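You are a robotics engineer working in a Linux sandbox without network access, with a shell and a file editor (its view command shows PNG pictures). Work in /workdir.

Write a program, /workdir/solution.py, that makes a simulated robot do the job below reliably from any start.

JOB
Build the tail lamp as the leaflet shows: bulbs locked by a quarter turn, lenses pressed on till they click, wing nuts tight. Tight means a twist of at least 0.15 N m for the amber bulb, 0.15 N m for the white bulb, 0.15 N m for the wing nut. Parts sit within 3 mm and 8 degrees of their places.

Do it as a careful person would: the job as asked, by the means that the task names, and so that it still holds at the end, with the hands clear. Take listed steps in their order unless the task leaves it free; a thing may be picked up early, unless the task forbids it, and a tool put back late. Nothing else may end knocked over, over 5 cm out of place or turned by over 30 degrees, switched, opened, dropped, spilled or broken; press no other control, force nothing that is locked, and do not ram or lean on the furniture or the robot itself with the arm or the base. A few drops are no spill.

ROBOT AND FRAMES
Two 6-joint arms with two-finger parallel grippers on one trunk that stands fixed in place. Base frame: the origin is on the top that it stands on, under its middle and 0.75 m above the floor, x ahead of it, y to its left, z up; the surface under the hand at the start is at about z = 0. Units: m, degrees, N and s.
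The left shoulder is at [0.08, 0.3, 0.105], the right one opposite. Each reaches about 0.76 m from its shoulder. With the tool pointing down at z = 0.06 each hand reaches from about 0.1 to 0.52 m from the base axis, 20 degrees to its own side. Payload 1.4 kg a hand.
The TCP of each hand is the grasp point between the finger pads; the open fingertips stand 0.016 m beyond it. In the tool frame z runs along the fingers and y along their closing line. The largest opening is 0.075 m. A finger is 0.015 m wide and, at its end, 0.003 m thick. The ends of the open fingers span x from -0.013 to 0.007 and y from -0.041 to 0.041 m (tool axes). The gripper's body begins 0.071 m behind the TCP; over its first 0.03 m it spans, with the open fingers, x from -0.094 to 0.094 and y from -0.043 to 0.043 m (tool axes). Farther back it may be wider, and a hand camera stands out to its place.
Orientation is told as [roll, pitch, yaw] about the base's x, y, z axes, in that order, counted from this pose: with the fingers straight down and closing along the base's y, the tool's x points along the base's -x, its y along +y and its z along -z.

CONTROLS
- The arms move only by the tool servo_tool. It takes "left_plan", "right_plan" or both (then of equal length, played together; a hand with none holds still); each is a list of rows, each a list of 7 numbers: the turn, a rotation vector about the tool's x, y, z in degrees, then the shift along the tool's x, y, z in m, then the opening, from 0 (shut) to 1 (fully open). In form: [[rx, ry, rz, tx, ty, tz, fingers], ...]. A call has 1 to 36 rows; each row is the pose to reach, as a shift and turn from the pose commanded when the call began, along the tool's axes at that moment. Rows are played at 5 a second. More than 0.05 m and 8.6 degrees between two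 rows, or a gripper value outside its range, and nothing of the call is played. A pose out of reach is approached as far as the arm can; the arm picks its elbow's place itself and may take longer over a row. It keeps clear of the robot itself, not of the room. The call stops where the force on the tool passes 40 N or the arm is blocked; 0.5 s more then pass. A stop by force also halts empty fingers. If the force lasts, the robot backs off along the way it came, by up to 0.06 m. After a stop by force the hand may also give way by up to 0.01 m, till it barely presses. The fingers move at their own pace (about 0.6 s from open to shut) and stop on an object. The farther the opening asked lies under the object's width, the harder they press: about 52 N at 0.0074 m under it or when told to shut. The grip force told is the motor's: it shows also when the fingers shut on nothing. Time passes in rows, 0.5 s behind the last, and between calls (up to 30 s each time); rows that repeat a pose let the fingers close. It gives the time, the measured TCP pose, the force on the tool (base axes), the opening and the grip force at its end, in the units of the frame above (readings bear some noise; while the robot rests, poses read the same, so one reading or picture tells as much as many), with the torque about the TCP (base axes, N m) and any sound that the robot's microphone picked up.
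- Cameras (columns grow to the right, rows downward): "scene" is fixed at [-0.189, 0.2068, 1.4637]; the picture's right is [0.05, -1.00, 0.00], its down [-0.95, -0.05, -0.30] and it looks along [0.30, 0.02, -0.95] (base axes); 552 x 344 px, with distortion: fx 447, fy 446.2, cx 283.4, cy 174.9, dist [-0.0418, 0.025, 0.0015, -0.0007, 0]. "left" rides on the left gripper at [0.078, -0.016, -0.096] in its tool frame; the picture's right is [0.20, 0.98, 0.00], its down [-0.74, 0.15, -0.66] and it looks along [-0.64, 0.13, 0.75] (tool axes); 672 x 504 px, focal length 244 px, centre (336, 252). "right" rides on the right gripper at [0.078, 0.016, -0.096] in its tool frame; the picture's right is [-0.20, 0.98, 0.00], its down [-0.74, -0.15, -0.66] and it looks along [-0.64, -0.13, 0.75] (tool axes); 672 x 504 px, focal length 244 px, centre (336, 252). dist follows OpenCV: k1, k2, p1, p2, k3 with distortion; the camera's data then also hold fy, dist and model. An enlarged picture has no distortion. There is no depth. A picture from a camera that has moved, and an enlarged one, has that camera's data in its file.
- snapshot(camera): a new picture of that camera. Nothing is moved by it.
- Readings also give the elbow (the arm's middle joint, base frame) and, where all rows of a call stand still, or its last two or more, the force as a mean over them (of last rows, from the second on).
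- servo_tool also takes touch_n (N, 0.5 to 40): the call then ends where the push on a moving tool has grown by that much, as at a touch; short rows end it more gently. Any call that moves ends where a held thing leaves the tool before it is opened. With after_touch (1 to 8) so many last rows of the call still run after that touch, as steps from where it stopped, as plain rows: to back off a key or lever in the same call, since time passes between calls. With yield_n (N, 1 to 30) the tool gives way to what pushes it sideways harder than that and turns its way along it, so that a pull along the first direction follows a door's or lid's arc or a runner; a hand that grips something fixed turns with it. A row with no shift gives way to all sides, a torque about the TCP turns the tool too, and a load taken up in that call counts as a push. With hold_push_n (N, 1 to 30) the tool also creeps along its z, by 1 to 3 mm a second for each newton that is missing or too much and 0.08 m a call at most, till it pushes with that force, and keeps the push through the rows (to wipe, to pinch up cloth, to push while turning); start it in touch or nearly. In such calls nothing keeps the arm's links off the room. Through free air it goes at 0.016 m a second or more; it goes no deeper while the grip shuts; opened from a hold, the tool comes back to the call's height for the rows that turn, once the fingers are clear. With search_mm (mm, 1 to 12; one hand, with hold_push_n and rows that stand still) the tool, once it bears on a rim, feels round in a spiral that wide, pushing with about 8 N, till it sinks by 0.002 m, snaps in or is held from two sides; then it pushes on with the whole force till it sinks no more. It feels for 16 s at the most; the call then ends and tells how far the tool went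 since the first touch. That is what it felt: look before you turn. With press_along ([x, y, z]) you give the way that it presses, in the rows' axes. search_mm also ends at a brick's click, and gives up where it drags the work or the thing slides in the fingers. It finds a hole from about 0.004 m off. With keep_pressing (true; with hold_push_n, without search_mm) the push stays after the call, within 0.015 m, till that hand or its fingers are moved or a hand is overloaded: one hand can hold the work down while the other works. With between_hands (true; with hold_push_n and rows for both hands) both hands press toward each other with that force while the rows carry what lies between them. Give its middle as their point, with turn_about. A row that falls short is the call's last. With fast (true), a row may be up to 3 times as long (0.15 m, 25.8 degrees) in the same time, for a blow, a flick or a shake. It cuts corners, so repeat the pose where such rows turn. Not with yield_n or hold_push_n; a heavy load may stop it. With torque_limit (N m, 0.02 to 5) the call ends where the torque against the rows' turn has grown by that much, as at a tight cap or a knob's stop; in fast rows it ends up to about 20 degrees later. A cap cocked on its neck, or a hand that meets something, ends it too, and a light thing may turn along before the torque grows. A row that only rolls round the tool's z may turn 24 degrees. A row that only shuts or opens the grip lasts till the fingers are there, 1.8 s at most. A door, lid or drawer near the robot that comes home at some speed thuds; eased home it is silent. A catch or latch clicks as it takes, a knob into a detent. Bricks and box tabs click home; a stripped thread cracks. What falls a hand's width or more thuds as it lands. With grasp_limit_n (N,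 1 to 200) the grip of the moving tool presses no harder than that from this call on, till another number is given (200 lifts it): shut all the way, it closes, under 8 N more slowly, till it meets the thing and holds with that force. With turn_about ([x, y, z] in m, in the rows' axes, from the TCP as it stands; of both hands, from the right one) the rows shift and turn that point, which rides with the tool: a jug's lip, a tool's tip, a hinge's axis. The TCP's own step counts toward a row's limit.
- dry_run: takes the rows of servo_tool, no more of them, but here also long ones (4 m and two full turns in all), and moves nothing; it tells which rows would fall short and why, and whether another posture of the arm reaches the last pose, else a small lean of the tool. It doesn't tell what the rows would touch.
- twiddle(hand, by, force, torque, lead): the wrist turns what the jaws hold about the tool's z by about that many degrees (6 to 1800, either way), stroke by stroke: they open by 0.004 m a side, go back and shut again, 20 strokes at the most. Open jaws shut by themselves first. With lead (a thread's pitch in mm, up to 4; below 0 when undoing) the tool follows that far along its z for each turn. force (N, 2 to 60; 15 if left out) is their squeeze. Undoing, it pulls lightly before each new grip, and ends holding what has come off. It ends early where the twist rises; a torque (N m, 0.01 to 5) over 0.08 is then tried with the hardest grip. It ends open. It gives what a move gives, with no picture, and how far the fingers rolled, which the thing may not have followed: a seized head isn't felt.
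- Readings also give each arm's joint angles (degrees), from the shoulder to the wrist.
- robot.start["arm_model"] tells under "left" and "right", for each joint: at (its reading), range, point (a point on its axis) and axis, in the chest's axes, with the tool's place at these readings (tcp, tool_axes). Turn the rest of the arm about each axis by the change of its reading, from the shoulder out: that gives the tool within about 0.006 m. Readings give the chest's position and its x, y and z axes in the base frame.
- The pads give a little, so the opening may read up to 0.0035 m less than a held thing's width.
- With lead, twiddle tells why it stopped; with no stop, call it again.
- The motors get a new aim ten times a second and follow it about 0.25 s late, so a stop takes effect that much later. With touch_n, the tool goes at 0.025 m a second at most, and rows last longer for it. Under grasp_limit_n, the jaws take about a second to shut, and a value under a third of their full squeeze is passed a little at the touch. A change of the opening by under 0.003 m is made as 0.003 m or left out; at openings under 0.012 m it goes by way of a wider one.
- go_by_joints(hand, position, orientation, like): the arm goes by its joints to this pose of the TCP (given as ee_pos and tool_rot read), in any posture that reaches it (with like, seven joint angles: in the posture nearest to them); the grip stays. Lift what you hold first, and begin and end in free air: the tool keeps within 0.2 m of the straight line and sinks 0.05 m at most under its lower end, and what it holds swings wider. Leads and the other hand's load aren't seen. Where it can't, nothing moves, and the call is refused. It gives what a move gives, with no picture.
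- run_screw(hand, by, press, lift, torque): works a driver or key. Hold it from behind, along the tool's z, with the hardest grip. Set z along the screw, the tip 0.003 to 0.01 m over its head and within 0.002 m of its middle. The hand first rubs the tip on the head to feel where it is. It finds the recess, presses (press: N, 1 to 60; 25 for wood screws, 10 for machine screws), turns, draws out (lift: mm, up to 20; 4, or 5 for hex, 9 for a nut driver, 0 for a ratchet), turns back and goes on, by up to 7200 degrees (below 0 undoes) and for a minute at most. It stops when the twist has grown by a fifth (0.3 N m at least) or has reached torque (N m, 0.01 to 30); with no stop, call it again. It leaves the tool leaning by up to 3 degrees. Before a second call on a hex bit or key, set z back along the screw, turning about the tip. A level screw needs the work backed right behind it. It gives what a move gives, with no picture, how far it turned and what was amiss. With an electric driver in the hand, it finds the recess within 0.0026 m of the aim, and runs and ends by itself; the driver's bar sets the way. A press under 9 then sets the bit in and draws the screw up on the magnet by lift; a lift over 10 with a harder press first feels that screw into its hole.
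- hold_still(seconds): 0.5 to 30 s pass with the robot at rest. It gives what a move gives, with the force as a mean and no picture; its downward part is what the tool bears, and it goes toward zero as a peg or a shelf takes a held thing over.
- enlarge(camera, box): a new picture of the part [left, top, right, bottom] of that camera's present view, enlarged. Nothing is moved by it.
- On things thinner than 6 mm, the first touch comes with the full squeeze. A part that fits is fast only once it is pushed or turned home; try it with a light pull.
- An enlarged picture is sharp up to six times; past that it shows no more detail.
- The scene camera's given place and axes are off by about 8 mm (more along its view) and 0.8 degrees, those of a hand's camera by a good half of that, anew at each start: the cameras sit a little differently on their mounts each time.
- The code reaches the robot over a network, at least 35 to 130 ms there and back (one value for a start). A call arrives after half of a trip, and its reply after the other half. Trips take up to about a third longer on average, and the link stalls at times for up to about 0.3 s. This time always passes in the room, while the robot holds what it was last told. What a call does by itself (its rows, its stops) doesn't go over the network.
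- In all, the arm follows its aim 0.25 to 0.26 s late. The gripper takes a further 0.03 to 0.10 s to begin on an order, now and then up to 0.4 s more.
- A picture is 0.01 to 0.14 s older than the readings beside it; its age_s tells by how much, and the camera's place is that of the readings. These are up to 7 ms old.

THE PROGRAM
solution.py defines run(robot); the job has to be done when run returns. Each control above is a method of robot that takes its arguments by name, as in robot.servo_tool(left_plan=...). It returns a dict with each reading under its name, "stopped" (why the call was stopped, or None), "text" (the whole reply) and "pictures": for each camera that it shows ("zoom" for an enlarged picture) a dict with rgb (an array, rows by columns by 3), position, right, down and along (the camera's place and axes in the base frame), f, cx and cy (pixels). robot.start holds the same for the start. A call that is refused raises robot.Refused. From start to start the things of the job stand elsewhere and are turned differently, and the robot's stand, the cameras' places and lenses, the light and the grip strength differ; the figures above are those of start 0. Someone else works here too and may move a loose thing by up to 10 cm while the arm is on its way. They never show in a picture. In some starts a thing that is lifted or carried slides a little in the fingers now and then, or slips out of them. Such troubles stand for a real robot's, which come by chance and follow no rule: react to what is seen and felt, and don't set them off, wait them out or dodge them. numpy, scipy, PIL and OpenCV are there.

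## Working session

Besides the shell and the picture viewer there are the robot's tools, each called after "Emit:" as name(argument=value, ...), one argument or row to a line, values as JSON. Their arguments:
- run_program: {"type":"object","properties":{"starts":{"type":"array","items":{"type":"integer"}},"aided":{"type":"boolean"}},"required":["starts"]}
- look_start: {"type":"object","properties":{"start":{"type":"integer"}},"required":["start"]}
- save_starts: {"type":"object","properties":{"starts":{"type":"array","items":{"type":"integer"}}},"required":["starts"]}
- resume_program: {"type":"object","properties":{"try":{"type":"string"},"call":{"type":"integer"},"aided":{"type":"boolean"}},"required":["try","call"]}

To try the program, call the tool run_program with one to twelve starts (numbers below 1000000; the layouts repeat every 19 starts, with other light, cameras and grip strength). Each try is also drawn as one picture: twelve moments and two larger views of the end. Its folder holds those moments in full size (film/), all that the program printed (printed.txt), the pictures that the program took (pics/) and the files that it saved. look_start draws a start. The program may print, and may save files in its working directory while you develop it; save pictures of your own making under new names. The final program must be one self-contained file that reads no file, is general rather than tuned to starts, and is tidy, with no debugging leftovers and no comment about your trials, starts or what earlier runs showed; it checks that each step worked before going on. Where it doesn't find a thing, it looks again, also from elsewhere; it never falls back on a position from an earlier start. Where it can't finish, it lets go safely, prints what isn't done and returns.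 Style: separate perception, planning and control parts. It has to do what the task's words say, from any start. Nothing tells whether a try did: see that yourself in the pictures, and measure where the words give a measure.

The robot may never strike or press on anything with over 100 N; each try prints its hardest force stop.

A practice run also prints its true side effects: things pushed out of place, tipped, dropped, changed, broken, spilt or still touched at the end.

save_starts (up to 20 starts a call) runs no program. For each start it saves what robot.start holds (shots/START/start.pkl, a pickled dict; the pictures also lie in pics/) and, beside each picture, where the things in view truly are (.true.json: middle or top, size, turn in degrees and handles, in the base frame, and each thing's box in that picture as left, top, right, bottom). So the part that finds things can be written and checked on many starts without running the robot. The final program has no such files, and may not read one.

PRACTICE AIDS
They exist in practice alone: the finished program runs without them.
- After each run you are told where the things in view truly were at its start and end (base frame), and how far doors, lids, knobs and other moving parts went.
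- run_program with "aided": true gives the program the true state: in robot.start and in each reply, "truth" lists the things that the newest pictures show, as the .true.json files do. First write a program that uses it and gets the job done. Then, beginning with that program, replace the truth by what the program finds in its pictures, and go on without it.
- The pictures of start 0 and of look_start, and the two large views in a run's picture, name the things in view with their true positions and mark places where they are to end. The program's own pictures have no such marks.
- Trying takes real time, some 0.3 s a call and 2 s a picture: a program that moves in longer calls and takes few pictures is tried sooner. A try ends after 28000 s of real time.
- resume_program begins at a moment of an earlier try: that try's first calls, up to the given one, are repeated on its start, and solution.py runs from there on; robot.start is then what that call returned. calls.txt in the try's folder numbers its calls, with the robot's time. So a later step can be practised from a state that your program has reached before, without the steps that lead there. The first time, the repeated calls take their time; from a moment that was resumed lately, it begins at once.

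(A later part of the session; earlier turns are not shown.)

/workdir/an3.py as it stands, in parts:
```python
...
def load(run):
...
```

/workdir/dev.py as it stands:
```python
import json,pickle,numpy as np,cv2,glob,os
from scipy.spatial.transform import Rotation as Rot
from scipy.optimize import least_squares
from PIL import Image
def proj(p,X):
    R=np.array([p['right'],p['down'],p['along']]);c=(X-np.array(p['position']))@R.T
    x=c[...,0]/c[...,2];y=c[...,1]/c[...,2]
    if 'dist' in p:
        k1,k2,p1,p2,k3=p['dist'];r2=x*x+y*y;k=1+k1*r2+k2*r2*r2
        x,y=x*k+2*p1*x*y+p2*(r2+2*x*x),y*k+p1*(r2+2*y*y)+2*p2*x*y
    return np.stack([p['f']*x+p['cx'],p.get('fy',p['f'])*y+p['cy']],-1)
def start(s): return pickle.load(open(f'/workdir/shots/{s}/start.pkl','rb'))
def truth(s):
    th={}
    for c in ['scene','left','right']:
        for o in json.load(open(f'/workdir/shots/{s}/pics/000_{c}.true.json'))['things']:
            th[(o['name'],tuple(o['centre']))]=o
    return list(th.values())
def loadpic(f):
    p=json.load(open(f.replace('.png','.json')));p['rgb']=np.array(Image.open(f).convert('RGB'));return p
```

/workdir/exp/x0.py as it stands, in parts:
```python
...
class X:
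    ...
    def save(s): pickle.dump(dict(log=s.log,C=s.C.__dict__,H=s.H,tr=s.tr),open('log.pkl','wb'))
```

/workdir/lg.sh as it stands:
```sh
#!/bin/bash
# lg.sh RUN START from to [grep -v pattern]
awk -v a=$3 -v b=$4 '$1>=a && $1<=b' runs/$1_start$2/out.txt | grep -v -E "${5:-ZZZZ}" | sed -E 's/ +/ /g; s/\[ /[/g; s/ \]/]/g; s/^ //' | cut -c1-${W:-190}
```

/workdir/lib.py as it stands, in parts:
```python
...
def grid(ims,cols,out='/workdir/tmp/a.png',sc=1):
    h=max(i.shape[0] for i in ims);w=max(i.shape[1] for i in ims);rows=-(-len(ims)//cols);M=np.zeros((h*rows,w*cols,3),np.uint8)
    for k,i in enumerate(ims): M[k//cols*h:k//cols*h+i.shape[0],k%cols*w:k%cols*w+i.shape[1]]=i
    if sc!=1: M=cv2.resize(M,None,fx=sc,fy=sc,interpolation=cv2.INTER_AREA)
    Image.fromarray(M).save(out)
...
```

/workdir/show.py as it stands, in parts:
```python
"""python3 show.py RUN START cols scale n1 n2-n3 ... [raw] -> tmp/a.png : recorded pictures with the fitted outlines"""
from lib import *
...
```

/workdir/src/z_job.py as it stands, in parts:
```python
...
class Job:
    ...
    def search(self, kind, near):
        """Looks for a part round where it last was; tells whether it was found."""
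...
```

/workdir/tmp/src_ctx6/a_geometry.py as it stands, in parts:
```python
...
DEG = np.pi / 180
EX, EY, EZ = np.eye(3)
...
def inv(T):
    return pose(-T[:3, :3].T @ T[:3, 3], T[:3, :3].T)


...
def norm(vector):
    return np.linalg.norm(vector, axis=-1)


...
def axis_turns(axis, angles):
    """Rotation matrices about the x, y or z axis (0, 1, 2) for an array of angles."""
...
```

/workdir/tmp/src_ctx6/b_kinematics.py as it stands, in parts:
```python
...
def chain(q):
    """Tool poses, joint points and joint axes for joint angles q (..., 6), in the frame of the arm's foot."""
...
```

Emit:
run_program(
  starts=[39,41,42],
)

```text
start 39: the program ran to its end; ended at 112 s after 1810 calls; force stops 0; side effects: none; picture: runs/033_start39/film.png
truly, at the start (base frame, m): lens seal middle [0.455, 0.095, 0.014], turned -90.0 degrees; reflector middle [0.107, -0.056, 0.007], turned -63.0 degrees; reflector middle [0.322, 0.381, 0.007], turned -118.0 degrees; reflector middle [0.207, 0.032, 0.007], turned 110.0 degrees; wire guard middle [0.421, -0.21, 0.032], turned -101.0 degrees; white bulb middle [0.221, 0.199, 0.011], turned -161.0 degrees; white bulb middle [0.494, 0.259, 0.011], turned 89.0 degrees; amber lens middle [0.162, -0.299, 0.026], turned 66.0 degrees; red lens middle [0.433, -0.43, 0.026], turned 43.0 degrees; white lens middle [0.314, -0.313, 0.026], turned 123.0 degrees; wing nut middle [0.219, -0.086, 0.007], turned -176.0 degrees; wing nut middle [0.067, -0.141, 0.007], turned -7.0 degrees; slider block middle [0.42, -0.545, 0.009], turned -90.0 degrees; slider block middle [0.36, -0.545, 0.009], turned -90.0 degrees; tail lamp leaflet middle [0.599, -0.089, 0.133], turned -90.0 degrees; boot band middle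 [0.4, -0.645, 0.005], turned -90.0 degrees
truly, at the end (base frame, m): lens seal middle [0.455, 0.095, 0.014], turned -90.0 degrees; reflector middle [0.107, -0.056, 0.007], turned -63.0 degrees; reflector middle [0.322, 0.381, 0.007], turned -118.0 degrees; reflector middle [0.207, 0.032, 0.007], turned 110.0 degrees; wire guard middle [0.421, -0.21, 0.032], turned -101.0 degrees; white bulb middle [0.494, 0.259, 0.011], turned 89.0 degrees; amber lens middle [0.162, -0.299, 0.026], turned 66.0 degrees; red lens middle [0.433, -0.43, 0.026], turned 43.0 degrees; white lens middle [0.314, -0.313, 0.026], turned 123.0 degrees; wing nut middle [0.219, -0.086, 0.007], turned -176.0 degrees; wing nut middle [0.067, -0.141, 0.007], turned -7.0 degrees; slider block middle [0.36, -0.545, 0.009], turned -90.0 degrees; slider block middle [0.42, -0.545, 0.009], turned -90.0 degrees; cross pin middle [0.281, -0.545, 0.015], turned -90.0 degrees; tail lamp leaflet middle [0.599, -0.089, 0.133], turned -90.0 degrees; boot band middle [0.4, -0.645, 0.005], turned -90.0 degrees

start 41: the program ran to its end; ended at 218 s after 1810 calls; force stops 0; side effects: none; picture: runs/033_start41/film.png
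truly, at the start (base frame, m): lens seal middle [0.455, 0.195, 0.014], turned -90.0 degrees; reflector middle [0.219, 0.283, 0.007], turned -137.0 degrees; reflector middle [0.386, 0.279, 0.007], turned 99.0 degrees; reflector middle [0.129, 0.121, 0.007], turned 43.0 degrees; wire guard middle [0.451, -0.15, 0.032], turned -106.0 degrees; amber bulb middle [0.252, 0.2, 0.011], turned -54.0 degrees; white bulb middle [0.387, 0.466, 0.011], turned 152.0 degrees; white bulb middle [0.549, 0.4, 0.011], turned 8.0 degrees; amber lens middle [0.144, -0.147, 0.026], turned 53.0 degrees; red lens middle [0.304, -0.352, 0.026], turned -9.0 degrees; white lens middle [0.255, -0.115, 0.026], turned -152.0 degrees; wing nut middle [0.209, 0.096, 0.007], turned 154.0 degrees; wing nut middle [0.126, -0.029, 0.007], turned 169.0 degrees; slider block middle [0.42, -0.445, 0.009], turned -90.0 degrees; slider block middle [0.36, -0.445, 0.009], turned -90.0 degrees; cross pin middle [0.281, -0.445, 0.015], turned -90.0 degrees
truly, at the end (base frame, m): lens seal middle [0.455, 0.195, 0.014], turned -90.0 degrees; reflector middle [0.219, 0.283, 0.007], turned -137.0 degrees; reflector middle [0.386, 0.279, 0.007], turned 99.0 degrees; reflector middle [0.129, 0.121, 0.007], turned 43.0 degrees; wire guard middle [0.451, -0.15, 0.032], turned -106.0 degrees; amber bulb middle [0.252, 0.2, 0.011], turned -54.0 degrees; white bulb middle [0.387, 0.466, 0.011], turned 152.0 degrees; white bulb middle [0.549, 0.4, 0.011], turned 8.0 degrees; amber lens middle [0.144, -0.147, 0.026], turned 53.0 degrees; red lens middle [0.304, -0.352, 0.026], turned -9.0 degrees; white lens middle [0.255, -0.115, 0.026], turned -152.0 degrees; wing nut middle [0.209, 0.096, 0.007], turned 154.0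 degrees; wing nut middle [0.126, -0.029, 0.007], turned 169.0 degrees; slider block middle [0.36, -0.445, 0.009], turned -90.0 degrees; slider block middle [0.42, -0.445, 0.009], turned -90.0 degrees; cross pin middle [0.281, -0.445, 0.015], turned -90.0 degrees

start 42: the program ran to its end; ended at 84 s after 1810 calls; force stops 0; side effects: none; picture: runs/033_start42/film.png
truly, at the start (base frame, m): lens seal middle [0.455, 0.195, 0.014], turned -90.0 degrees; reflector middle [0.376, 0.28, 0.007], turned 146.0 degrees; reflector middle [0.111, 0.023, 0.007], turned 127.0 degrees; reflector middle [0.169, 0.102, 0.007], turned 70.0 degrees; wire guard middle [0.445, -0.063, 0.032], turned -96.0 degrees; amber bulb middle [0.193, 0.227, 0.011], turned 152.0 degrees; white bulb middle [0.33, 0.375, 0.027], turned -90.0 degrees; white bulb middle [0.441, 0.396, 0.011], turned 93.0 degrees; amber lens middle [0.231, -0.156, 0.026], turned 92.0 degrees; red lens middle [0.44, -0.288, 0.026], turned -5.0 degrees; white lens middle [0.342, -0.177, 0.026], turned -115.0 degrees; wing nut middle [0.226, -0.054, 0.007], turned -28.0 degrees; wing nut middle [0.153, -0.153, 0.007], turned -46.0 degrees; slider block middle [0.42, -0.445, 0.009], turned -90.0 degrees; slider block middle [0.36, -0.445, 0.009], turned -90.0 degrees; cross pin middle [0.281, -0.445, 0.015], turned -90.0 degrees
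truly, at the end (base frame, m): lens seal middle [0.455, 0.195, 0.014], turned -90.0 degrees; reflector middle [0.376, 0.28, 0.007], turned 146.0 degrees; reflector middle [0.111, 0.023, 0.007], turned 127.0 degrees; reflector middle [0.169, 0.102, 0.007], turned 70.0 degrees; wire guard middle [0.445, -0.063, 0.032], turned -96.0 degrees; amber bulb middle [0.193, 0.227, 0.011], turned 152.0 degrees; white bulb middle [0.33, 0.375, 0.027], turned -90.0 degrees; white bulb middle [0.441, 0.396, 0.011], turned 93.0 degrees; red lens middle [0.44, -0.288, 0.026], turned -5.0 degrees; white lens middle [0.342, -0.177, 0.026], turned -115.0 degrees; wing nut middle [0.226, -0.054, 0.007], turned -28.0 degrees; wing nut middle [0.153, -0.153, 0.007], turned -46.0 degrees; slider block middle [0.36, -0.445, 0.009], turned -90.0 degrees; cross pin middle [0.281, -0.445, 0.015], turned -90.0 degrees; slider block middle [0.42, -0.445, 0.009], turned -90.0 degrees; boot band middle [0.4, -0.545, 0.005], turned -90.0 degrees
```

```bash
cd /workdir; cat > t41.py <<'EOF'
from lib import *
import re,collections
D=sum((pickle.load(open(f,'rb')) for f in glob.glob('runs/033_start*/dry.pkl')),[])
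def parse(t):
    m=re.search(r'\(row (\d+): ([^;]*);',t);return (int(m[1])-1,m[2]) if m else (None,'ok')
if __name__=='__main__':
    print(len(D),collections.Counter((parse(t)[1],(parse(t)[0] or 99)<7) for *_,t in D))
    rows=[]
    for side,op,qs,t in D:
        k,why=parse(t)
        if k and k>7 and 'body' in why:
            T,p,a=chain(qs[k].astype(float));rows.append((*np.degrees(qs[k]),norm(p[4][:2])*1e3,p[4][2]*1e3,T[2,3]*1e3,op*1e3,side=='left'))
    rows=np.array(rows);print(np.round(rows[:25]).astype(int))
EOF
python3 t41.py; tail -2 runs/033_start39/out.txt
```

```text
5400 Counter({("the arm would meet the robot's body", False): 3537, ("the arm would meet the robot's body", True): 905, ('ok', False): 676, ('joint 6 at its end (1 is at the shoulder)', True): 225, ('joint 4 at its end (1 is at the shoulder)', True): 53, ('the arm would meet the other arm', True): 3, ('joint 4, 6 at its end (1 is at the shoulder)', True): 1})
[[ 117  -20  134   74  -21   26  168  237   82   75    1]
 [   5    0  138   65  -47   14  198  158   64   75    1]
 [  23   13  141   76   -7  -83  186  120   22   75    1]
 [ 130  -42  170   23   40   29  108  130   12   75    1]
 [ -54   -7  143   60   47  -66  180  160   28   75    1]
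 [ -21  -42  163   45  -21 -102  102  156   22   75    1]
 [  92  -41  146   68  -18  -73  108  227   81   75    1]
 [  10  -13  138   83   23   65  162  206   93   75    1]
 [ 120   21  136   71   27   74  210  102   24   75    1]
 [  75  -41  152   51   45  -36  120  201   62   75    1]
 [  27  -19  136   72  -44   50  168  222   85   75    1]
 [  -8  -36  153   57   17  -61  120  188   16   75    1]
 [  75  -37  163    7  -35    9  150  173   47   75    1]
 [   1  -87  168   46  -12   90   48  173   70   75    1]
 [  49  -42  158   60  -30  -75   96  176   52   75    1]
 [   5  -33  146   72   34  -75  120  212   52   75    1]
 [  31    0  136   79   10   31  192  175   64   75    1]
 [ -51  -63  172   30  -35 -102   84  145   66   75    1]
 [  -3    5  134   77   -4   51  204  160   43   75    1]
 [ -69    8  132   71  -47   28  222  155   64   75    1]
 [ 127  -13  143   51  -14   28  186  178   13   75    1]
 [ -74   -3  133   12  -47  -11  276  199   88   75    1]
 [  59   14  134   69   -3  -36  222  126   15   75    1]
 [  61  -66  144   73   33  109   42  257  163   75    1]
 [ -61  -19  135   74   17   12  168  231   84   75    1]]
  10   88.3 END real 435 cpu 4 {'go_by_joints': [2.0, 1.0, 2.0], 'servo_tool': [8.0, 9.0, 87.0]}
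```

```bash
cd /workdir; cat > t42.py <<'EOF'
from t41 import *
from scipy.optimize import least_squares
B=[];OK=[];OP=[];OKP=[]
for side,op,qs,t in D:
    k,why=parse(t);s=1 if side=='left' else -1
    if k and k>6 and 'body' in why:
        m=re.search(r'short by ([\d.]+) m',t);B.append(np.r_[(qs[k]+qs[k-1])/2,s,op])
        if k>9: OK.append(np.r_[qs[k-3],s,op])
    elif k is None: OK.append(np.r_[qs[-1],s,op])
B=np.array(B,float);OK=np.array(OK,float)[::3]
def prep(X):
    T,p,a=chain(X[:,:6]);return T,p,X[:,6],X[:,7]
def seg(c,a,b):
    d=b-a;t=np.clip(((c-a)*d).sum(-1)/(d*d).sum(-1),0,1);return norm(c-a-t[...,None]*d)
def dists(x,P,n):
    T,p,s,op=P;S=x[:4*n].reshape(n,4);o=x[4*n:]
    loc=S[None,:,:3]*np.stack([np.ones(len(s)),s,np.ones(len(s))],1)[:,None] if MIRROR else np.broadcast_to(S[None,:,:3],(len(s),n,3))
    c=np.einsum('nij,nkj->nki',T[:,:3,:3],loc)+T[:,None,:3,3]
    sh,el=p[:,1:2],p[:,2:3];tr=np.stack([np.full(len(s),-.06+o[5]),-s*.3,0*s],1)[:,None]
    d=np.stack([seg(c,EZ*-.1,EZ*o[0])-.04,seg(c,sh+(el-sh)*o[1],el)-o[2],norm(c-sh*np.array([o[6],o[6],1]))-o[3],seg(c,tr,tr+EZ)-o[4]],-1)-S[None,:,3:4]
    return d
MIRROR=False
if __name__=='__main__':
    PB,PO=prep(B),prep(OK);print(len(B),len(OK))
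    S0=np.array([(-.044,0,-.16,.05),(-.044,0,-.11,.05),(-.044,.04,-.08,.04),(-.044,-.04,-.08,.04),(.07,0,-.1,.04),(0,0,-.02,.04),(-.07,0,-.06,.04),(0,.03,-.05,.03),(0,-.03,-.05,.03),(0,0,-.09,.05)]);n=len(S0)
    x=np.r_[S0.ravel(),.07,0,.04,.05,.05,0,1];x0=x.copy()
    for tau in(.008,.004,.001):
        def f(x):
            sm=lambda d:(lambda m:m-tau*np.log(np.exp(-(d-m[:,None,None])/tau).sum((1,2))))(d.min((1,2)))
            return np.r_[sm(dists(x,PB,n))/.003,np.minimum(sm(dists(x,PO,n)),0)/.003,(x-x0)/.05]
        x=least_squares(f,x,loss='soft_l1',max_nfev=25).x;d=dists(x,PB,n);r=d.min((1,2))
        print(tau,np.percentile(r,[0,1,5,25,50,75,95,99,100])*1e3)
    print(np.round(x[:4*n].reshape(n,4)*1e3),x[4*n:]*1e3);k=d.reshape(len(d),-1).argmin(1);print(np.bincount(k,minlength=4*n).reshape(n,4));np.save('tmp/self.npy',x)
EOF
time python3 t42.py
```

```text
3537 1381
0.008 [-40.26 -25.55 -16.7   -4.     3.    10.81  24.84  37.87  60.68]
0.004 [-41.01 -25.96 -17.97  -5.37   1.09   8.64  23.6   36.04  58.66]
0.001 [-38.75 -26.08 -18.31  -5.77   0.47   8.    23.    36.09  57.19]
[[ -41.    0. -151.  125.]
 [ -45.   -7. -104.   34.]
 [ -62.  119. -118.   90.]
 [ -40. -123. -105.   87.]
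 [  81.    4. -115.  117.]
 [   4.    1.   14.  114.]
 [ -70.   -2.  -72.  138.]
 [ -11.   42.  -59.  118.]
 [  62.  -95.  -84.   85.]
 [ -11.  -23.  -70.  120.]] [ -99.86  308.02  -55.64  -51.63  -95.33   46.76 1256.27]
[[  0   0 275  34]
 [  0   0   0   0]
 [ 29 100 107   1]
 [ 25 101 130   2]
 [ 60 310 674  14]
 [277   0  59  10]
 [ 56   0 235  16]
 [  9   0 452  12]
 [ 51 112 135   0]
 [  0   0 231  20]]
real	0m37.801s
user	0m41.852s
sys	0m1.281s
```

```bash
cd /workdir; cat > t43.py <<'EOF'
from t42 import *
import matplotlib;matplotlib.use('Agg');import matplotlib.pyplot as plt
T,p,s,op=prep(B);q=B[:,:6];Z=axis_turns(2,-q[:,0]);loc=lambda v:np.einsum('nij,nj->ni',Z,v)
pitch=np.degrees(q[:,1]+q[:,2]+q[:,3])-180;out=q[:,0]*s>-10*DEG
fig,ax=plt.subplots(2,3,figsize=(19,11));ax=ax.ravel()
for a,(name,pt) in zip(ax,[('wrist',(-.044,0,-.166)),('body',(-.044,0,-.09)),('tcp',(0,0,0))]):
    c=loc(np.einsum('nij,j->ni',T[:,:3,:3],pt)+T[:,:3,3]);a.scatter(np.hypot(c[out,0],c[out,1])*1e3,c[out,2]*1e3,c=np.degrees(np.abs(q[out,5])),s=6,cmap='jet');a.set_title(name+' colour |q6|');a.set_aspect(1);a.grid()
m=out&(np.abs(q[:,4])<15*DEG)
c=loc(np.einsum('nij,j->ni',T[:,:3,:3],(-.044,0,-.09))+T[:,:3,3])
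ax[3].scatter(np.degrees(q[m,5]),np.hypot(c[m,0],c[m,1])*1e3,c=pitch[m],s=14,cmap='jet');ax[3].set_title('r body vs q6, colour pitch');ax[3].grid()
ax[4].scatter(np.degrees(q[m,5]),np.hypot(c[m,0],c[m,1])*1e3,c=op[m],s=14,cmap='jet');ax[4].set_title('r body vs q6, colour opening');ax[4].grid()
c=np.einsum('nij,j->ni',T[:,:3,:3],(-.044,0,-.09))+T[:,:3,3];ax[5].scatter(c[:,0]*1e3,c[:,1]*s*1e3,c=c[:,2],s=5,cmap='jet');ax[5].set_aspect(1);ax[5].grid()
plt.tight_layout();plt.savefig('tmp/a.png',dpi=75)
EOF
python3 t43.py
```

```text
Traceback (most recent call last):
  File "/workdir/t43.py", line 2, in <module>
    import matplotlib;matplotlib.use('Agg');import matplotlib.pyplot as plt
    ^^^^^^^^^^^^^^^^^
ModuleNotFoundError: No module named 'matplotlib'
```

View /workdir/tmp/a.png

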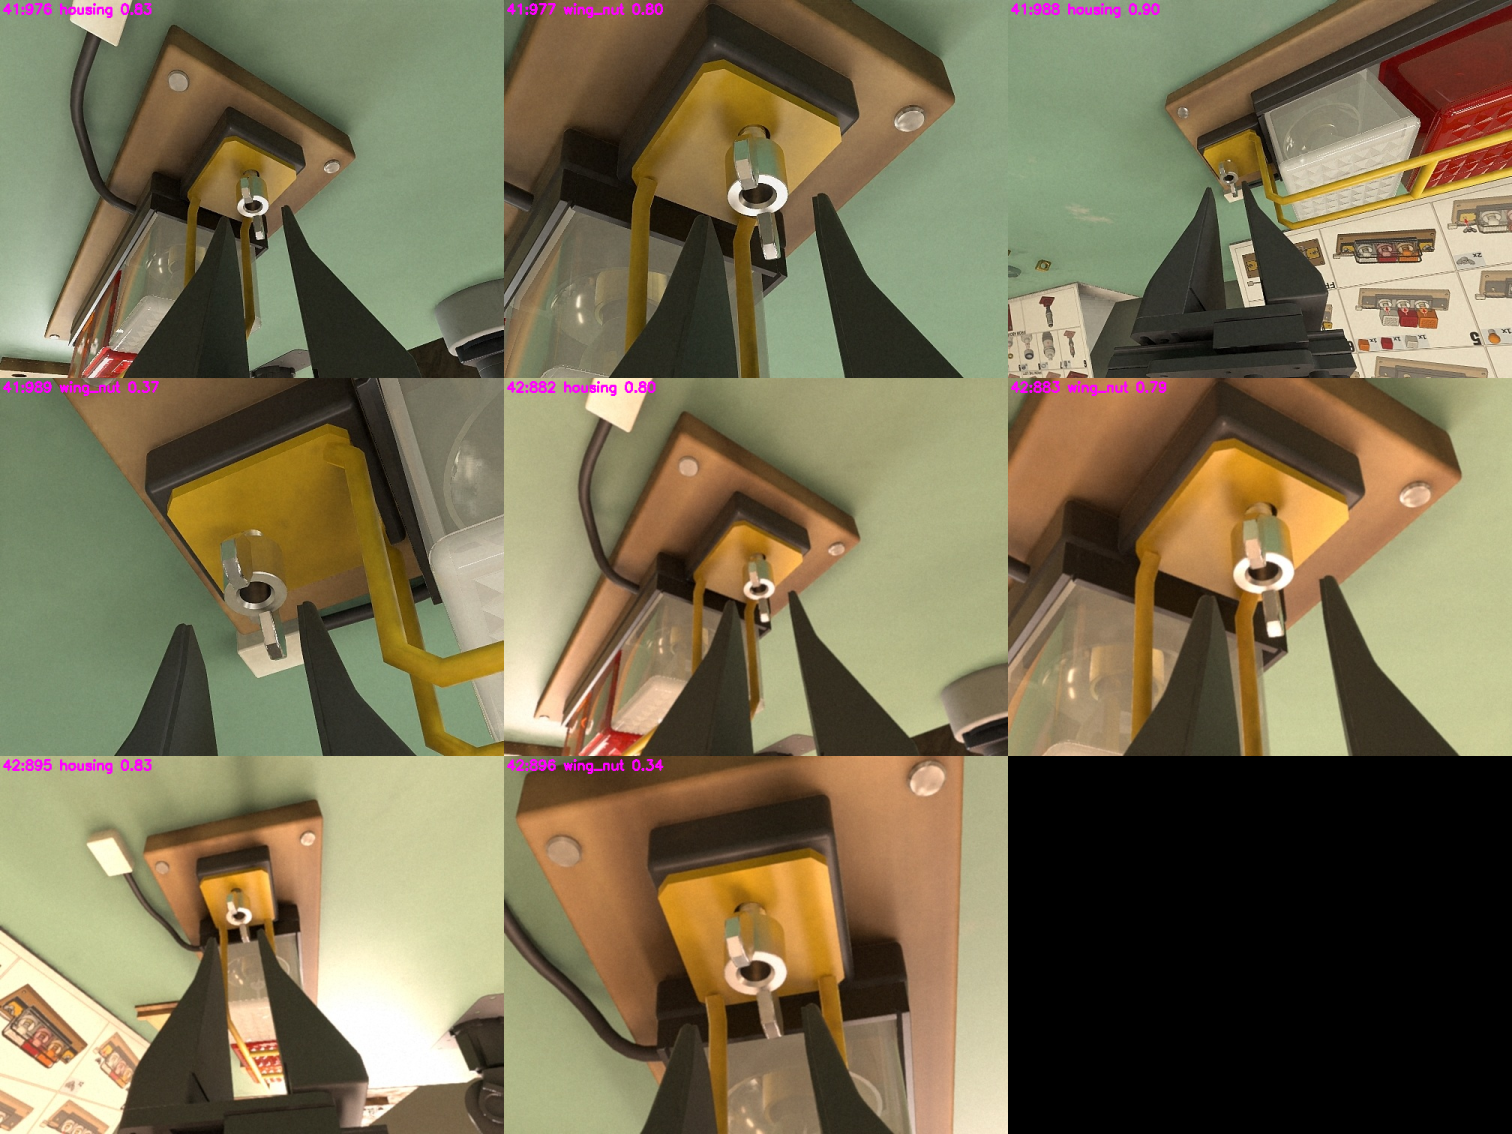

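```bash
cd /workdir; cat >> lib.py <<'EOF'
def scatter(x,y,c,title='',size=(500,400)):
    im=np.full((size[1],size[0],3),255,np.uint8);x,y,c=map(np.asarray,(x,y,c))
    def ax(v,n):
        lo,hi=v.min(),v.max();st=10**np.floor(np.log10((hi-lo)/2.5));st*=5 if (hi-lo)/st>15 else 2 if (hi-lo)/st>8 else 1
        return (lambda u:(35+(u-lo)/(hi-lo)*(n-50))),np.arange(np.ceil(lo/st)*st,hi,st)
    fx,tx=ax(x,size[0]);fy,ty=ax(y,size[1]);H=size[1]
    for t in tx: cv2.line(im,(int(fx(t)),0),(int(fx(t)),H),(220,)*3);cv2.putText(im,f'{t:g}',(int(fx(t))-10,H-5),0,.4,0)
    for t in ty: cv2.line(im,(0,H-int(fy(t))),(size[0],H-int(fy(t))),(220,)*3);cv2.putText(im,f'{t:g}',(0,H-int(fy(t))),0,.4,0)
    col=cv2.applyColorMap(np.uint8((c-c.min())/(np.ptp(c)+1e-9)*255)[:,None],cv2.COLORMAP_JET)[:,0,::-1]
    for a,b,k in zip(fx(x),fy(y),col): cv2.circle(im,(int(a),H-int(b)),2,k.tolist(),-1)
    cv2.putText(im,f'{title} [{c.min():.3g},{c.max():.3g}]',(40,14),0,.45,0);return im
EOF
cat > t43.py <<'EOF'
from t42 import *
T,p,s,op=prep(B);q=B[:,:6];Z=axis_turns(2,-q[:,0]);loc=lambda v:np.einsum('nij,nj->ni',Z,v)
pitch=np.degrees(q[:,1]+q[:,2]+q[:,3])-180;out=q[:,0]*s>-10*DEG;ims=[]
for name,pt in [('wrist',(-.044,0,-.166)),('body',(-.044,0,-.09)),('tcp',(0,0,0))]:
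    c=loc(np.einsum('nij,j->ni',T[:,:3,:3],pt)+T[:,:3,3]);ims.append(scatter(np.hypot(c[out,0],c[out,1])*1e3,c[out,2]*1e3,np.degrees(np.abs(q[out,5])),name+' |q6|'))
m=out&(np.abs(q[:,4])<15*DEG)
c=loc(np.einsum('nij,j->ni',T[:,:3,:3],(-.044,0,-.09))+T[:,:3,3])
ims.append(scatter(np.degrees(q[m,5]),np.hypot(c[m,0],c[m,1])*1e3,pitch[m],'r body vs q6, pitch'))
ims.append(scatter(np.degrees(q[m,5]),np.hypot(c[m,0],c[m,1])*1e3,op[m],'r body vs q6, opening'))
c=np.einsum('nij,j->ni',T[:,:3,:3],(-.044,0,-.09))+T[:,:3,3];ims.append(scatter(c[:,0]*1e3,c[:,1]*s*1e3,c[:,2],'xy z'))
grid(ims,3)
EOF
python3 t43.py
```

```text
(no output)
```

View /workdir/tmp/a.png

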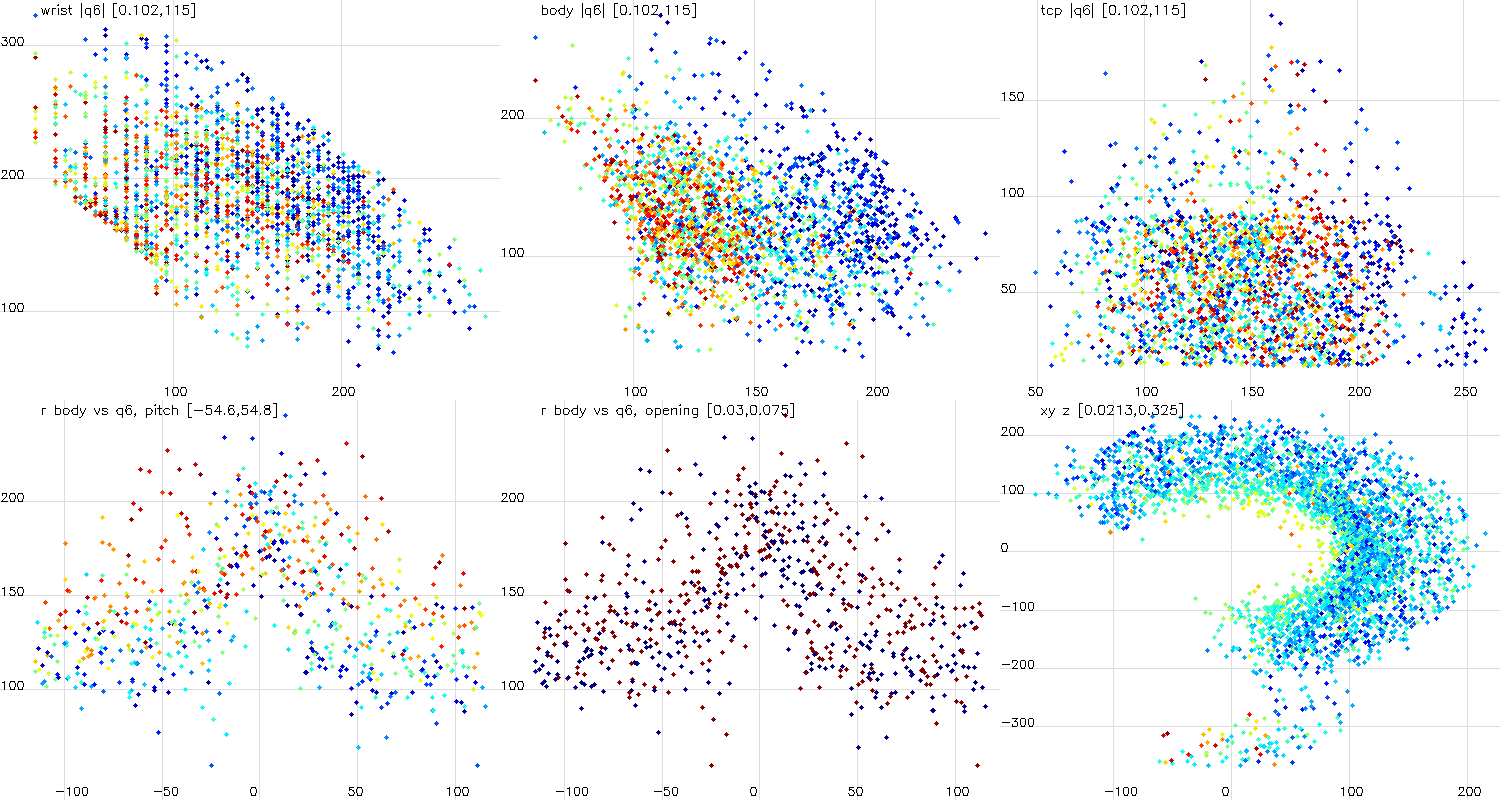

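```bash
cd /workdir; cat > t44.py <<'EOF'
from t42 import *
sh=[]
for side,op,qs,t in D:
    k,why=parse(t)
    if k and k>6 and 'body' in why:
        m=re.search(r'short by ([\d.]+) m(?: and ([\d.]+))?',t);sh.append((float(m[1])*1e3 if m else -1,float(m[2] or 0) if m else -1,k,len(qs)))
sh=np.array(sh);print(np.percentile(sh,[0,5,25,50,75,95,100],axis=0));print(np.bincount(sh[:,2].astype(int)))
for side,op,qs,t in D[:12]: print(t[:230])
T,p,s,op=prep(B);q=B[:,:6];r=norm(p[:,4,:2]);pitch=q[:,1]+q[:,2]+q[:,3]-np.pi;out=(q[:,0]*s>-30*DEG)
for name,X in (('plain',np.c_[pitch*1.2,q[:,4]*1.2,q[:,5]*1.2,T[:,2,3]*8]),('+q1',np.c_[pitch*1.2,q[:,4]*1.2,q[:,5]*1.2,T[:,2,3]*8,q[:,0]*.4]),('mirror',np.c_[pitch*1.2,q[:,4]*1.2*s,q[:,5]*1.2*s,T[:,2,3]*8]),('side',np.c_[pitch*1.2,q[:,4]*1.2,q[:,5]*1.2,T[:,2,3]*8,s*.3]),('op',np.c_[pitch*1.2,q[:,4]*1.2,q[:,5]*1.2,T[:,2,3]*8,op*10])):
    X=X[out];y=r[out]-r[out].mean();d=norm(X[:,None]-X)*1.7;K=(1+d)*np.exp(-d);Ki=np.linalg.inv(K+np.eye(len(y))*.003);e=Ki@y/np.diag(Ki);print(name,np.percentile(e*1e3,[0,1,5,25,50,75,95,99,100]))
EOF
python3 t44.py
```

```text
[[ 3.  0.  7. 15.]
 [ 3.  0. 14. 36.]
 [ 5.  0. 21. 36.]
 [ 8.  0. 26. 36.]
 [11.  0. 30. 36.]
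 [14.  0. 33. 36.]
 [16.  0. 35. 36.]]
[  0   0   0   0   0   0   0  24  24  23  22  27  22  34  28  24  51  72 109 135 157 144 155 174 185 208 228 206 288 276 227 199 192 131  96  76]
left hand would fall short: row 26, 27, 28, 29, 30, 31, 32, 33, 34, 35, 36 (row 26: the arm would meet the robot's body; short by 0.01 m and 0.0 degrees; no clear posture reaches the last pose from here)
left hand would fall short: row 20, 21, 22, 23, 24, 25, 26, 27, 28, 29, 30, 31, 32, 33, 34, 35, 36 (row 20: the arm would meet the robot's body; short by 0.009 m and 0.0 degrees; no clear posture reaches the last pose from here)
every row is in reach
left hand would fall short: row 19, 20, 21, 22, 23, 24, 25, 26, 27, 28, 29, 30, 31, 32, 33, 34, 35, 36 (row 19: the arm would meet the robot's body; short by 0.009 m and 0.0 degrees; no clear posture reaches the last pose from her
left hand would fall short: row 29, 30, 31, 32, 33, 34, 35, 36 (row 29: the arm would meet the robot's body; short by 0.003 m and 0.0 degrees; no clear posture reaches the last pose from here)
left hand would fall short: row 22, 23, 24, 25, 26, 27, 28, 29, 30, 31, 32, 33, 34, 35, 36 (row 22: the arm would meet the robot's body; short by 0.005 m and 0.0 degrees; no clear posture reaches the last pose from here)
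left hand would fall short: row 28, 29, 30, 31, 32, 33, 34, 35, 36 (row 28: the arm would meet the robot's body; short by 0.004 m and 0.0 degrees; no clear posture reaches the last pose from here)
every row is in reach
left hand would fall short: row 29, 30, 31, 32, 33, 34, 35, 36 (row 29: the arm would meet the robot's body; short by 0.006 m and 0.0 degrees; no clear posture reaches the last pose from here)
left hand would fall short: row 30, 31, 32, 33, 34, 35, 36 (row 30: the arm would meet the robot's body; short by 0.005 m and 0.0 degrees; no clear posture reaches the last pose from here)
left hand would fall short: row 19, 20, 21, 22, 23, 24, 25, 26, 27, 28, 29, 30, 31, 32, 33, 34, 35, 36 (row 19: the arm would meet the robot's body; short by 0.011 m and 0.0 degrees; no clear posture reaches the last pose from her
left hand would fall short: row 26, 27, 28, 29, 30, 31, 32, 33, 34, 35, 36 (row 26: the arm would meet the robot's body; short by 0.012 m and 0.0 degrees; no clear posture reaches the last pose from here)
plain [-87.86 -58.37 -37.98 -13.52   0.08  12.81  39.94  61.42 106.25]
+q1 [-69.49 -42.83 -28.73  -9.99   0.07  10.47  26.54  43.95  79.84]
mirror [-88.91 -49.73 -31.09 -10.73   0.19   9.93  34.67  53.34  89.71]
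side [-93.01 -57.13 -32.72 -11.04  -0.13  11.03  36.48  58.41  89.83]
op [-103.93  -55.75  -37.31  -11.9    -0.27   11.85   38.36   58.65   90.47]
```

```bash
cd /workdir; cat > t42.py <<'EOF'
from t41 import *
B=[];OK=[]
for side,op,qs,t in D:
    k,why=parse(t);s=1 if side=='left' else -1;qs=qs.astype(float)
    if k and k>8 and 'body' in why:
        m=float(re.search(r'short by ([\d.]+) m',t)[1]);step=norm(np.diff(chain(qs[k-1:k+1])[0][:,:3,3],axis=0))[0]
        B.append(np.r_[qs[k]+(qs[k-1]-qs[k])*m/step,s,op,m/step])
        if k>10: OK.append(np.r_[qs[k-3],s,op])
    elif k is None: OK.append(np.r_[qs[-1],s,op])
B=np.array(B,float);OK=np.array(OK,float)
def prep(X):
    T,p,a=chain(X[:,:6]);return T,p,X[:,6],X[:,7]
EOF
cat > t43.py <<'EOF'
from t42 import *
T,p,s,op=prep(B);q=B[:,:6];Z=axis_turns(2,-q[:,0]);loc=lambda v:np.einsum('nij,nj->ni',Z,v);ims=[]
cam=np.einsum('nij,nj->ni',T[:,:3,:3],np.c_[.085+0*s,-.016*s,-.1+0*s])+T[:,:3,3];m=(np.abs(q[:,5])<25*DEG)&(norm(cam[:,:2])<.2)
for sd in(1,-1):
    k=m&(s==sd);ims.append(scatter(cam[k,0]*1e3,cam[k,1]*1e3,cam[k,2],f'cam xy foot side {sd}'))
ims.append(scatter(norm(cam[m,:2])*1e3,cam[m,2]*1e3,q[m,0]*s[m],'cam r z, q1'))
c=loc(cam)
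for sd in(1,-1):
    k=m&(s==sd);ims.append(scatter(c[k,0]*1e3,c[k,1]*1e3,c[k,2],f'cam xy swing side {sd}'))
ims.append(scatter(c[m,0]*1e3,c[m,2]*1e3,B[m,8],'cam x z swing, short'))
grid(ims,3)
EOF
python3 t43.py
```

```text
(no output)
```

View /workdir/tmp/a.png

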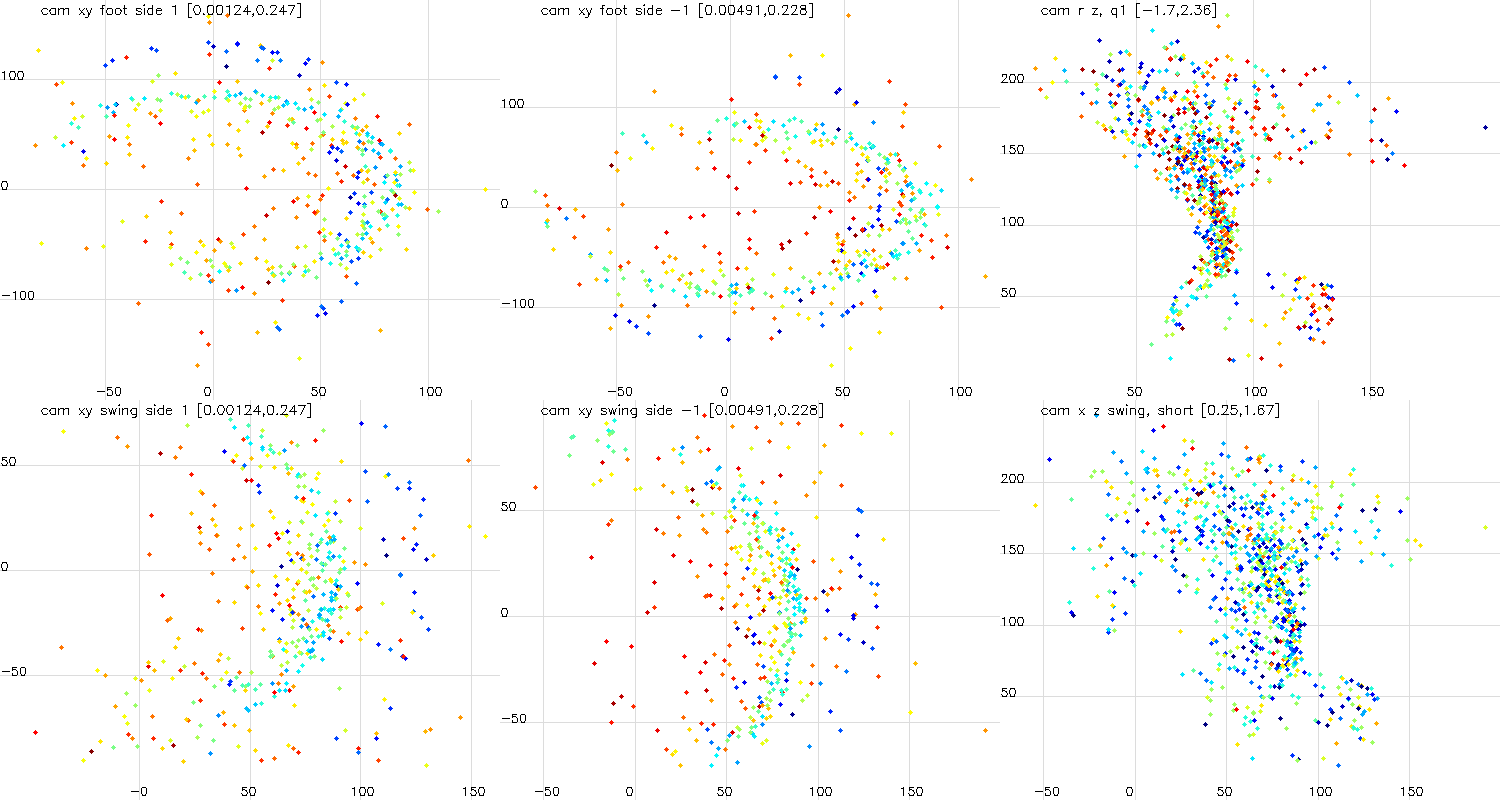

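```bash
cd /workdir; cat > t45.py <<'EOF'
from t42 import *
from scipy.optimize import least_squares
def prep2(X):
    T,p,a=chain(X[:,:6]);Z=np.tile(np.eye(4),(len(X),1,1));Z[:,:3,:3]=axis_turns(2,X[:,0]);U=Z.copy();U[:,:3,:3]=Z[:,:3,:3]@axis_turns(1,X[:,1]);U[:,:3,3]=p[:,1]
    return T,np.linalg.inv(Z)@T,np.linalg.inv(U)@T,X[:,6],X[:,7]
def box(c,mid,half,rad):
    b=np.abs(c-mid)-(half-rad);return norm(np.maximum(b,0))+np.minimum(b.max(-1),0)-rad
def cyl(c,r,top,x=0):
    a=np.hypot(c[...,0]-x,c[...,1])-r;b=c[...,2]-top;return np.hypot(np.maximum(a,0),np.maximum(b,0))+np.minimum(np.maximum(a,b),0)
# sphere: x,y,z,r ; mode 0 plain, 1 mirrored by side, 2 pair, 3 pair with opening
S0=[(.085,-.016,-.1,.04,1),(.05,-.008,-.115,.03,1),(-.044,0,-.16,.055,0),(-.044,0,-.11,.055,0),(-.08,.04,-.075,.035,2),(-.01,.04,-.075,.035,2),(0,.002,.01,.025,3),(-.03,.008,-.035,.03,3),(-.07,.015,-.055,.03,3),(-.044,0,-.22,.05,0),(0,.01,-.04,.03,3)]
mode=np.array([s[4] for s in S0]);n=len(S0);S0=np.array(S0)[:,:4]
O0=np.array([.036,.1,.02, .036,.06, .01,.095,.04,.04,.045,.03, .03,.03,.0,.025, .04,-.07,0])
def dists(x,P):
    T,TZ,TU,s,op=P;S=x[:4*n].reshape(n,4);o=x[4*n:];L=[];R=[]
    for k in range(n):
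        for sg in((1,-1) if mode[k]>1 else (1,)):
            y=S[k,1]*(s if mode[k]==1 else 1+0*s)+(op/2 if mode[k]==3 else 0);L.append(np.stack([S[k,0]+0*s,y*sg,S[k,2]+0*s],1));R.append(S[k,3])
    L=np.stack(L,1);f=lambda T:L@T[:,:3,:3].transpose(0,2,1)+T[:,None,:3,3];c,z,u=f(T),f(TZ),f(TU)
    tr=c-np.stack([o[16]+0*s,-s*.3,0*s],1)[:,None]
    return np.stack([box(c,0,o[0:3],0),cyl(c,o[3],o[4]),box(z,np.array([o[5],0,o[6]]),o[7:10],o[10]),box(u,np.array([o[13],0,.14]),np.r_[o[11:13],.16],o[14]),cyl(tr,o[15],2)],-1)-np.array(R)[None,:,None]
if __name__=='__main__':
    PB,PO=prep2(B),prep2(OK[::4]);x=np.r_[S0.ravel(),O0];x0=x.copy()
    for tau in(.004,.001,.0003):
        def f(x):
            sm=lambda d:(lambda m:m-tau*np.log(np.exp(-(d-m[:,None,None])/tau).sum((1,2))))(d.min((1,2)))
            return np.r_[sm(dists(x,PB))/.003,np.minimum(sm(dists(x,PO)),0)/.003,(x-x0)/.01]
        x=least_squares(f,x,loss='soft_l1',max_nfev=15).x;d=dists(x,PB);r=d.min((1,2))
        print(tau,np.percentile(r,[0,1,5,25,50,75,95,99,100])*1e3)
    print(np.round(x[:4*n].reshape(n,4)*1e3),x[4*n:]*1e3);k=d.reshape(len(d),-1).argmin(1);print(np.bincount(k,minlength=d[0].size).reshape(d[0].shape).T);np.save('tmp/self.npy',x)
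EOF
time python3 t45.py
```

```text
0.004 [-28.56 -11.78  -4.77  -0.48   1.92   4.02   7.83  11.08  38.82]
0.001 [-28.42 -12.42  -5.6   -1.81   0.16   2.18   6.22   9.33  25.  ]
0.0003 [-28.31 -12.49  -5.73  -1.97   0.02   2.05   6.2    9.2   25.75]
[[  83.  -17. -111.   39.]
 [  43.  -10. -120.   32.]
 [ -43.    0. -140.   50.]
 [ -45.    0.  -75.   64.]
 [ -80.   33.  -84.   31.]
 [  -6.   30.  -79.   35.]
 [  -0.    0.    3.   32.]
 [ -35.    4.  -33.   37.]
 [ -77.    7.  -63.   44.]
 [ -44.    0. -166.   50.]
 [  -6.   11.  -59.   41.]] [ 17.12  86.59  46.67  20.48  60.    11.13 104.71  37.96  30.82  35.37  39.28  18.04  11.58  -1.32   0.28 -21.88 -20.88   0.  ]
[[184   0   2  20  10  12   6   1 206 185  34  36  91  92   1  97  99]
 [ 12   0   0   0   0   0   0   0   2   0   0   0   3   4   0   0   0]
 [459  36  91  38  17  18  48  59  35  29  21  22 126 113 153 192 197]
 [400   8   0  39   9  11  20  23   9  13   1   1  28  27   0  38  44]
 [  9  10   5   9   0   0   6   1   5   1   0   1   1   1  12   1   5]]
real	1m21.775s
user	1m15.841s
sys	0m9.529s
```

```bash
cd /workdir; W=150 ./lg.sh 031 44 722 760 'fit |ST |settle|review|>> (exam|perf)' | head -24; echo; W=150 ./lg.sh 031 44 1200 1330 'fit |ST |settle|review|>> (exam)|next_move|come_down|close_on|sink|perform ->|put_down' | head -24; W=150 ./lg.sh 031 47 490 500 'fit ' | tail -9;  grep -h 'perform HOP white bulb' runs/031_start44/out.txt | cut -c1-170
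```

```text
722 961.1 come_down left white bulb[-92 196 11] . 0.042 -> None
723 963.1 close_on left white bulb[-92 196 11] . 25 -> None
729 977.2 sink left 0.005 . -> 0.000567
732 981.9 put_down left . -> None
732 981.9 perform -> False
732 981.9 next_move -> HOP white bulb[-171 52 11] right g7 final=True cost 1.5 to [0. 0. 0. 0. -62. 38.] q [115. -9. 152. 43. -34. -78.]
738 996.3 next_move -> HOP white bulb[-172 52 11] right g7 final=True cost 1.5 to [0. 0. 0. 0. -62. 38.] q [114. -4. 149. 45. -34. -72.]
738 996.3 !! come_down no free way was found
738 996.3 !! perform no free way was found
738 996.3 >> recover
739 998.9 back_off right -> None
739 998.9 next_move -> HOP white bulb[-172 52 11] right g9 final=True cost 1.6 to [0. 0. 0. 0. -62. 38.] q [108. -10. 149. 46. -27. -80.]
742 1000.9 next_move -> HOP white bulb[-172 52 11] right g9 final=True cost 1.6 to [0. 0. 0. 0. -62. 38.] q [109. -10. 149. 45. -27. -80.]
742 1000.9 !! come_down no free way was found
742 1000.9 !! perform no free way was found
742 1000.9 >> recover
743 1003.1 back_off right -> None
743 1003.1 next_move -> HOP white bulb[-172 52 11] right g11 final=True cost 1.8 to [0. 0. 0. 0. -62. 38.] q [102. -14. 148. 48. -19. -87.]
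746 1005.1 next_move -> HOP white bulb[-172 52 11] right g11 final=True cost 1.8 to [0. 0. -15. 0. -62. 38.] q [102. -14. 148. 47. -19. -87.]
746 1005.1 !! come_down no free way was found
746 1005.1 !! perform no free way was found
746 1005.1 >> recover
747 1007.5 back_off right -> None
747 1007.5 next_move -> HOP white bulb[-172 52 11] right g10 final=True cost 2.9 to [-0. -0. -120. 0. -62. 38.] q [84. -19. 145. 46. -26. 73.]

1200 1730.4 stroke wing nut[0 126 44] wing nut y0.126 3.142 -> (right True)
1202 1730.4 inspect right wing nut[0 126 44] -> [-0.94 -0.15 2.42 1.14 -0.37 -0.04]
1202 1730.4 CHECKPOINT seat12
1202 1730.4 >> fill wing nut y-0.126
1207 1738.3 >> perform HOP wing nut[-103 -115 6] right g15 final=False cost 14.6 to [81. -47. -47. -105. 129. 6.] q [18. 4. 127. 50. 0. 95.] wing nut 
1225 1768.2 >> search wing nut .
1229 1775.0 look_for wing nut (. .) . -> wing nut[-115 120 7]
1229 1775.0 search -> True
1232 1780.9 >> search wing nut .
1236 1787.8 look_for wing nut (. .) . -> wing nut[-114 120 7]
1236 1787.8 search -> True
1239 1793.7 >> search wing nut .
1243 1800.7 look_for wing nut (. .) . -> wing nut[-114 120 7]
1243 1800.7 search -> True
1246 1806.7 >> search wing nut .
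1250 1813.5 look_for wing nut (. .) . -> wing nut[-114 120 7]
1250 1813.5 search -> True
1253 1819.8 >> search wing nut .
1257 1826.6 look_for wing nut (. .) . -> wing nut[-114 120 7]
1257 1826.6 search -> True
1260 1832.6 >> search wing nut .
1264 1839.4 look_for wing nut (. .) . -> wing nut[-115 120 7]
1264 1839.4 search -> True
1267 1845.3 >> search wing nut .
493 707.0 >> examine HOP amber lens[-262 -124 25] left g2 final=True cost 0.7 to [-0. -0. -90. 0. 62. 40.] q [-60. -14. 141. 63. -13. -53.]
495 709.5 review . . -> (amber lens[-262 -124 25])
495 709.5 >> search amber lens .
498 712.7 !! search no free way was found
498 712.7 !! examine no free way was found
498 712.7 >> recover
499 714.0 back_off right -> None
499 714.0 ST back_off r tcp [-123.7 -640.5 163.1] w 75.0 slack [0. 0.5 -0.8 -0.5 -0.3 0.5] F [-2.2 0.2 -1.8] T [0.08 0.02 0.08]
499 714.0 >> search_everywhere amber lens
 351  495.9 >> perform HOP white bulb[ 61 153  11] left g8 final=True cost 2.7 to [  0.   0. 150.   0.   0.  38.] q [-44. -30. 156.  19.  -5.   6.] white bulb y0.0
 516  695.1 >> perform HOP white bulb[-223  -71   11] right g7 final=True cost 1.5 to [ 0.  0.  0.  0.  0. 38.] q [ 69.  11. 136.  63. -21. -34.] white bulb y0.0
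 638  837.9 >> perform HOP white bulb[-229  -71   11] right g9 final=True cost 1.5 to [ 0.  0.  0.  0.  0. 38.] q [-25.  -9. 150.  58.  22.  51.] white bulb y0.0
 715  946.0 >> perform HOP white bulb[-89 196  11] left g16 final=False cost 8.4 to [ -21.  -78.  -25. -164.   42.    7.] q [-73.  24. 107.  66. -11. -30.] white bulb y-0
 738  996.3 >> perform HOP white bulb[-172   52   11] right g7 final=True cost 1.5 to [  0.   0.   0.   0. -62.  38.] q [114.  -4. 149.  45. -34. -72.] white bulb y-0.062
 742 1000.9 >> perform HOP white bulb[-172   52   11] right g9 final=True cost 1.6 to [  0.   0.   0.   0. -62.  38.] q [109. -10. 149.  45. -27. -80.] white bulb y-0.062
 746 1005.1 >> perform HOP white bulb[-172   52   11] right g11 final=True cost 1.8 to [  0.   0. -15.   0. -62.  38.] q [102. -14. 148.  47. -19. -87.] white bulb y-0.06
 751 1015.6 >> perform HOP white bulb[-171   51   11] right g10 final=True cost 2.9 to [  -0.   -0. -120.    0.  -62.   38.] q [ 83. -19. 145.  46. -26.  71.] white bulb 
```

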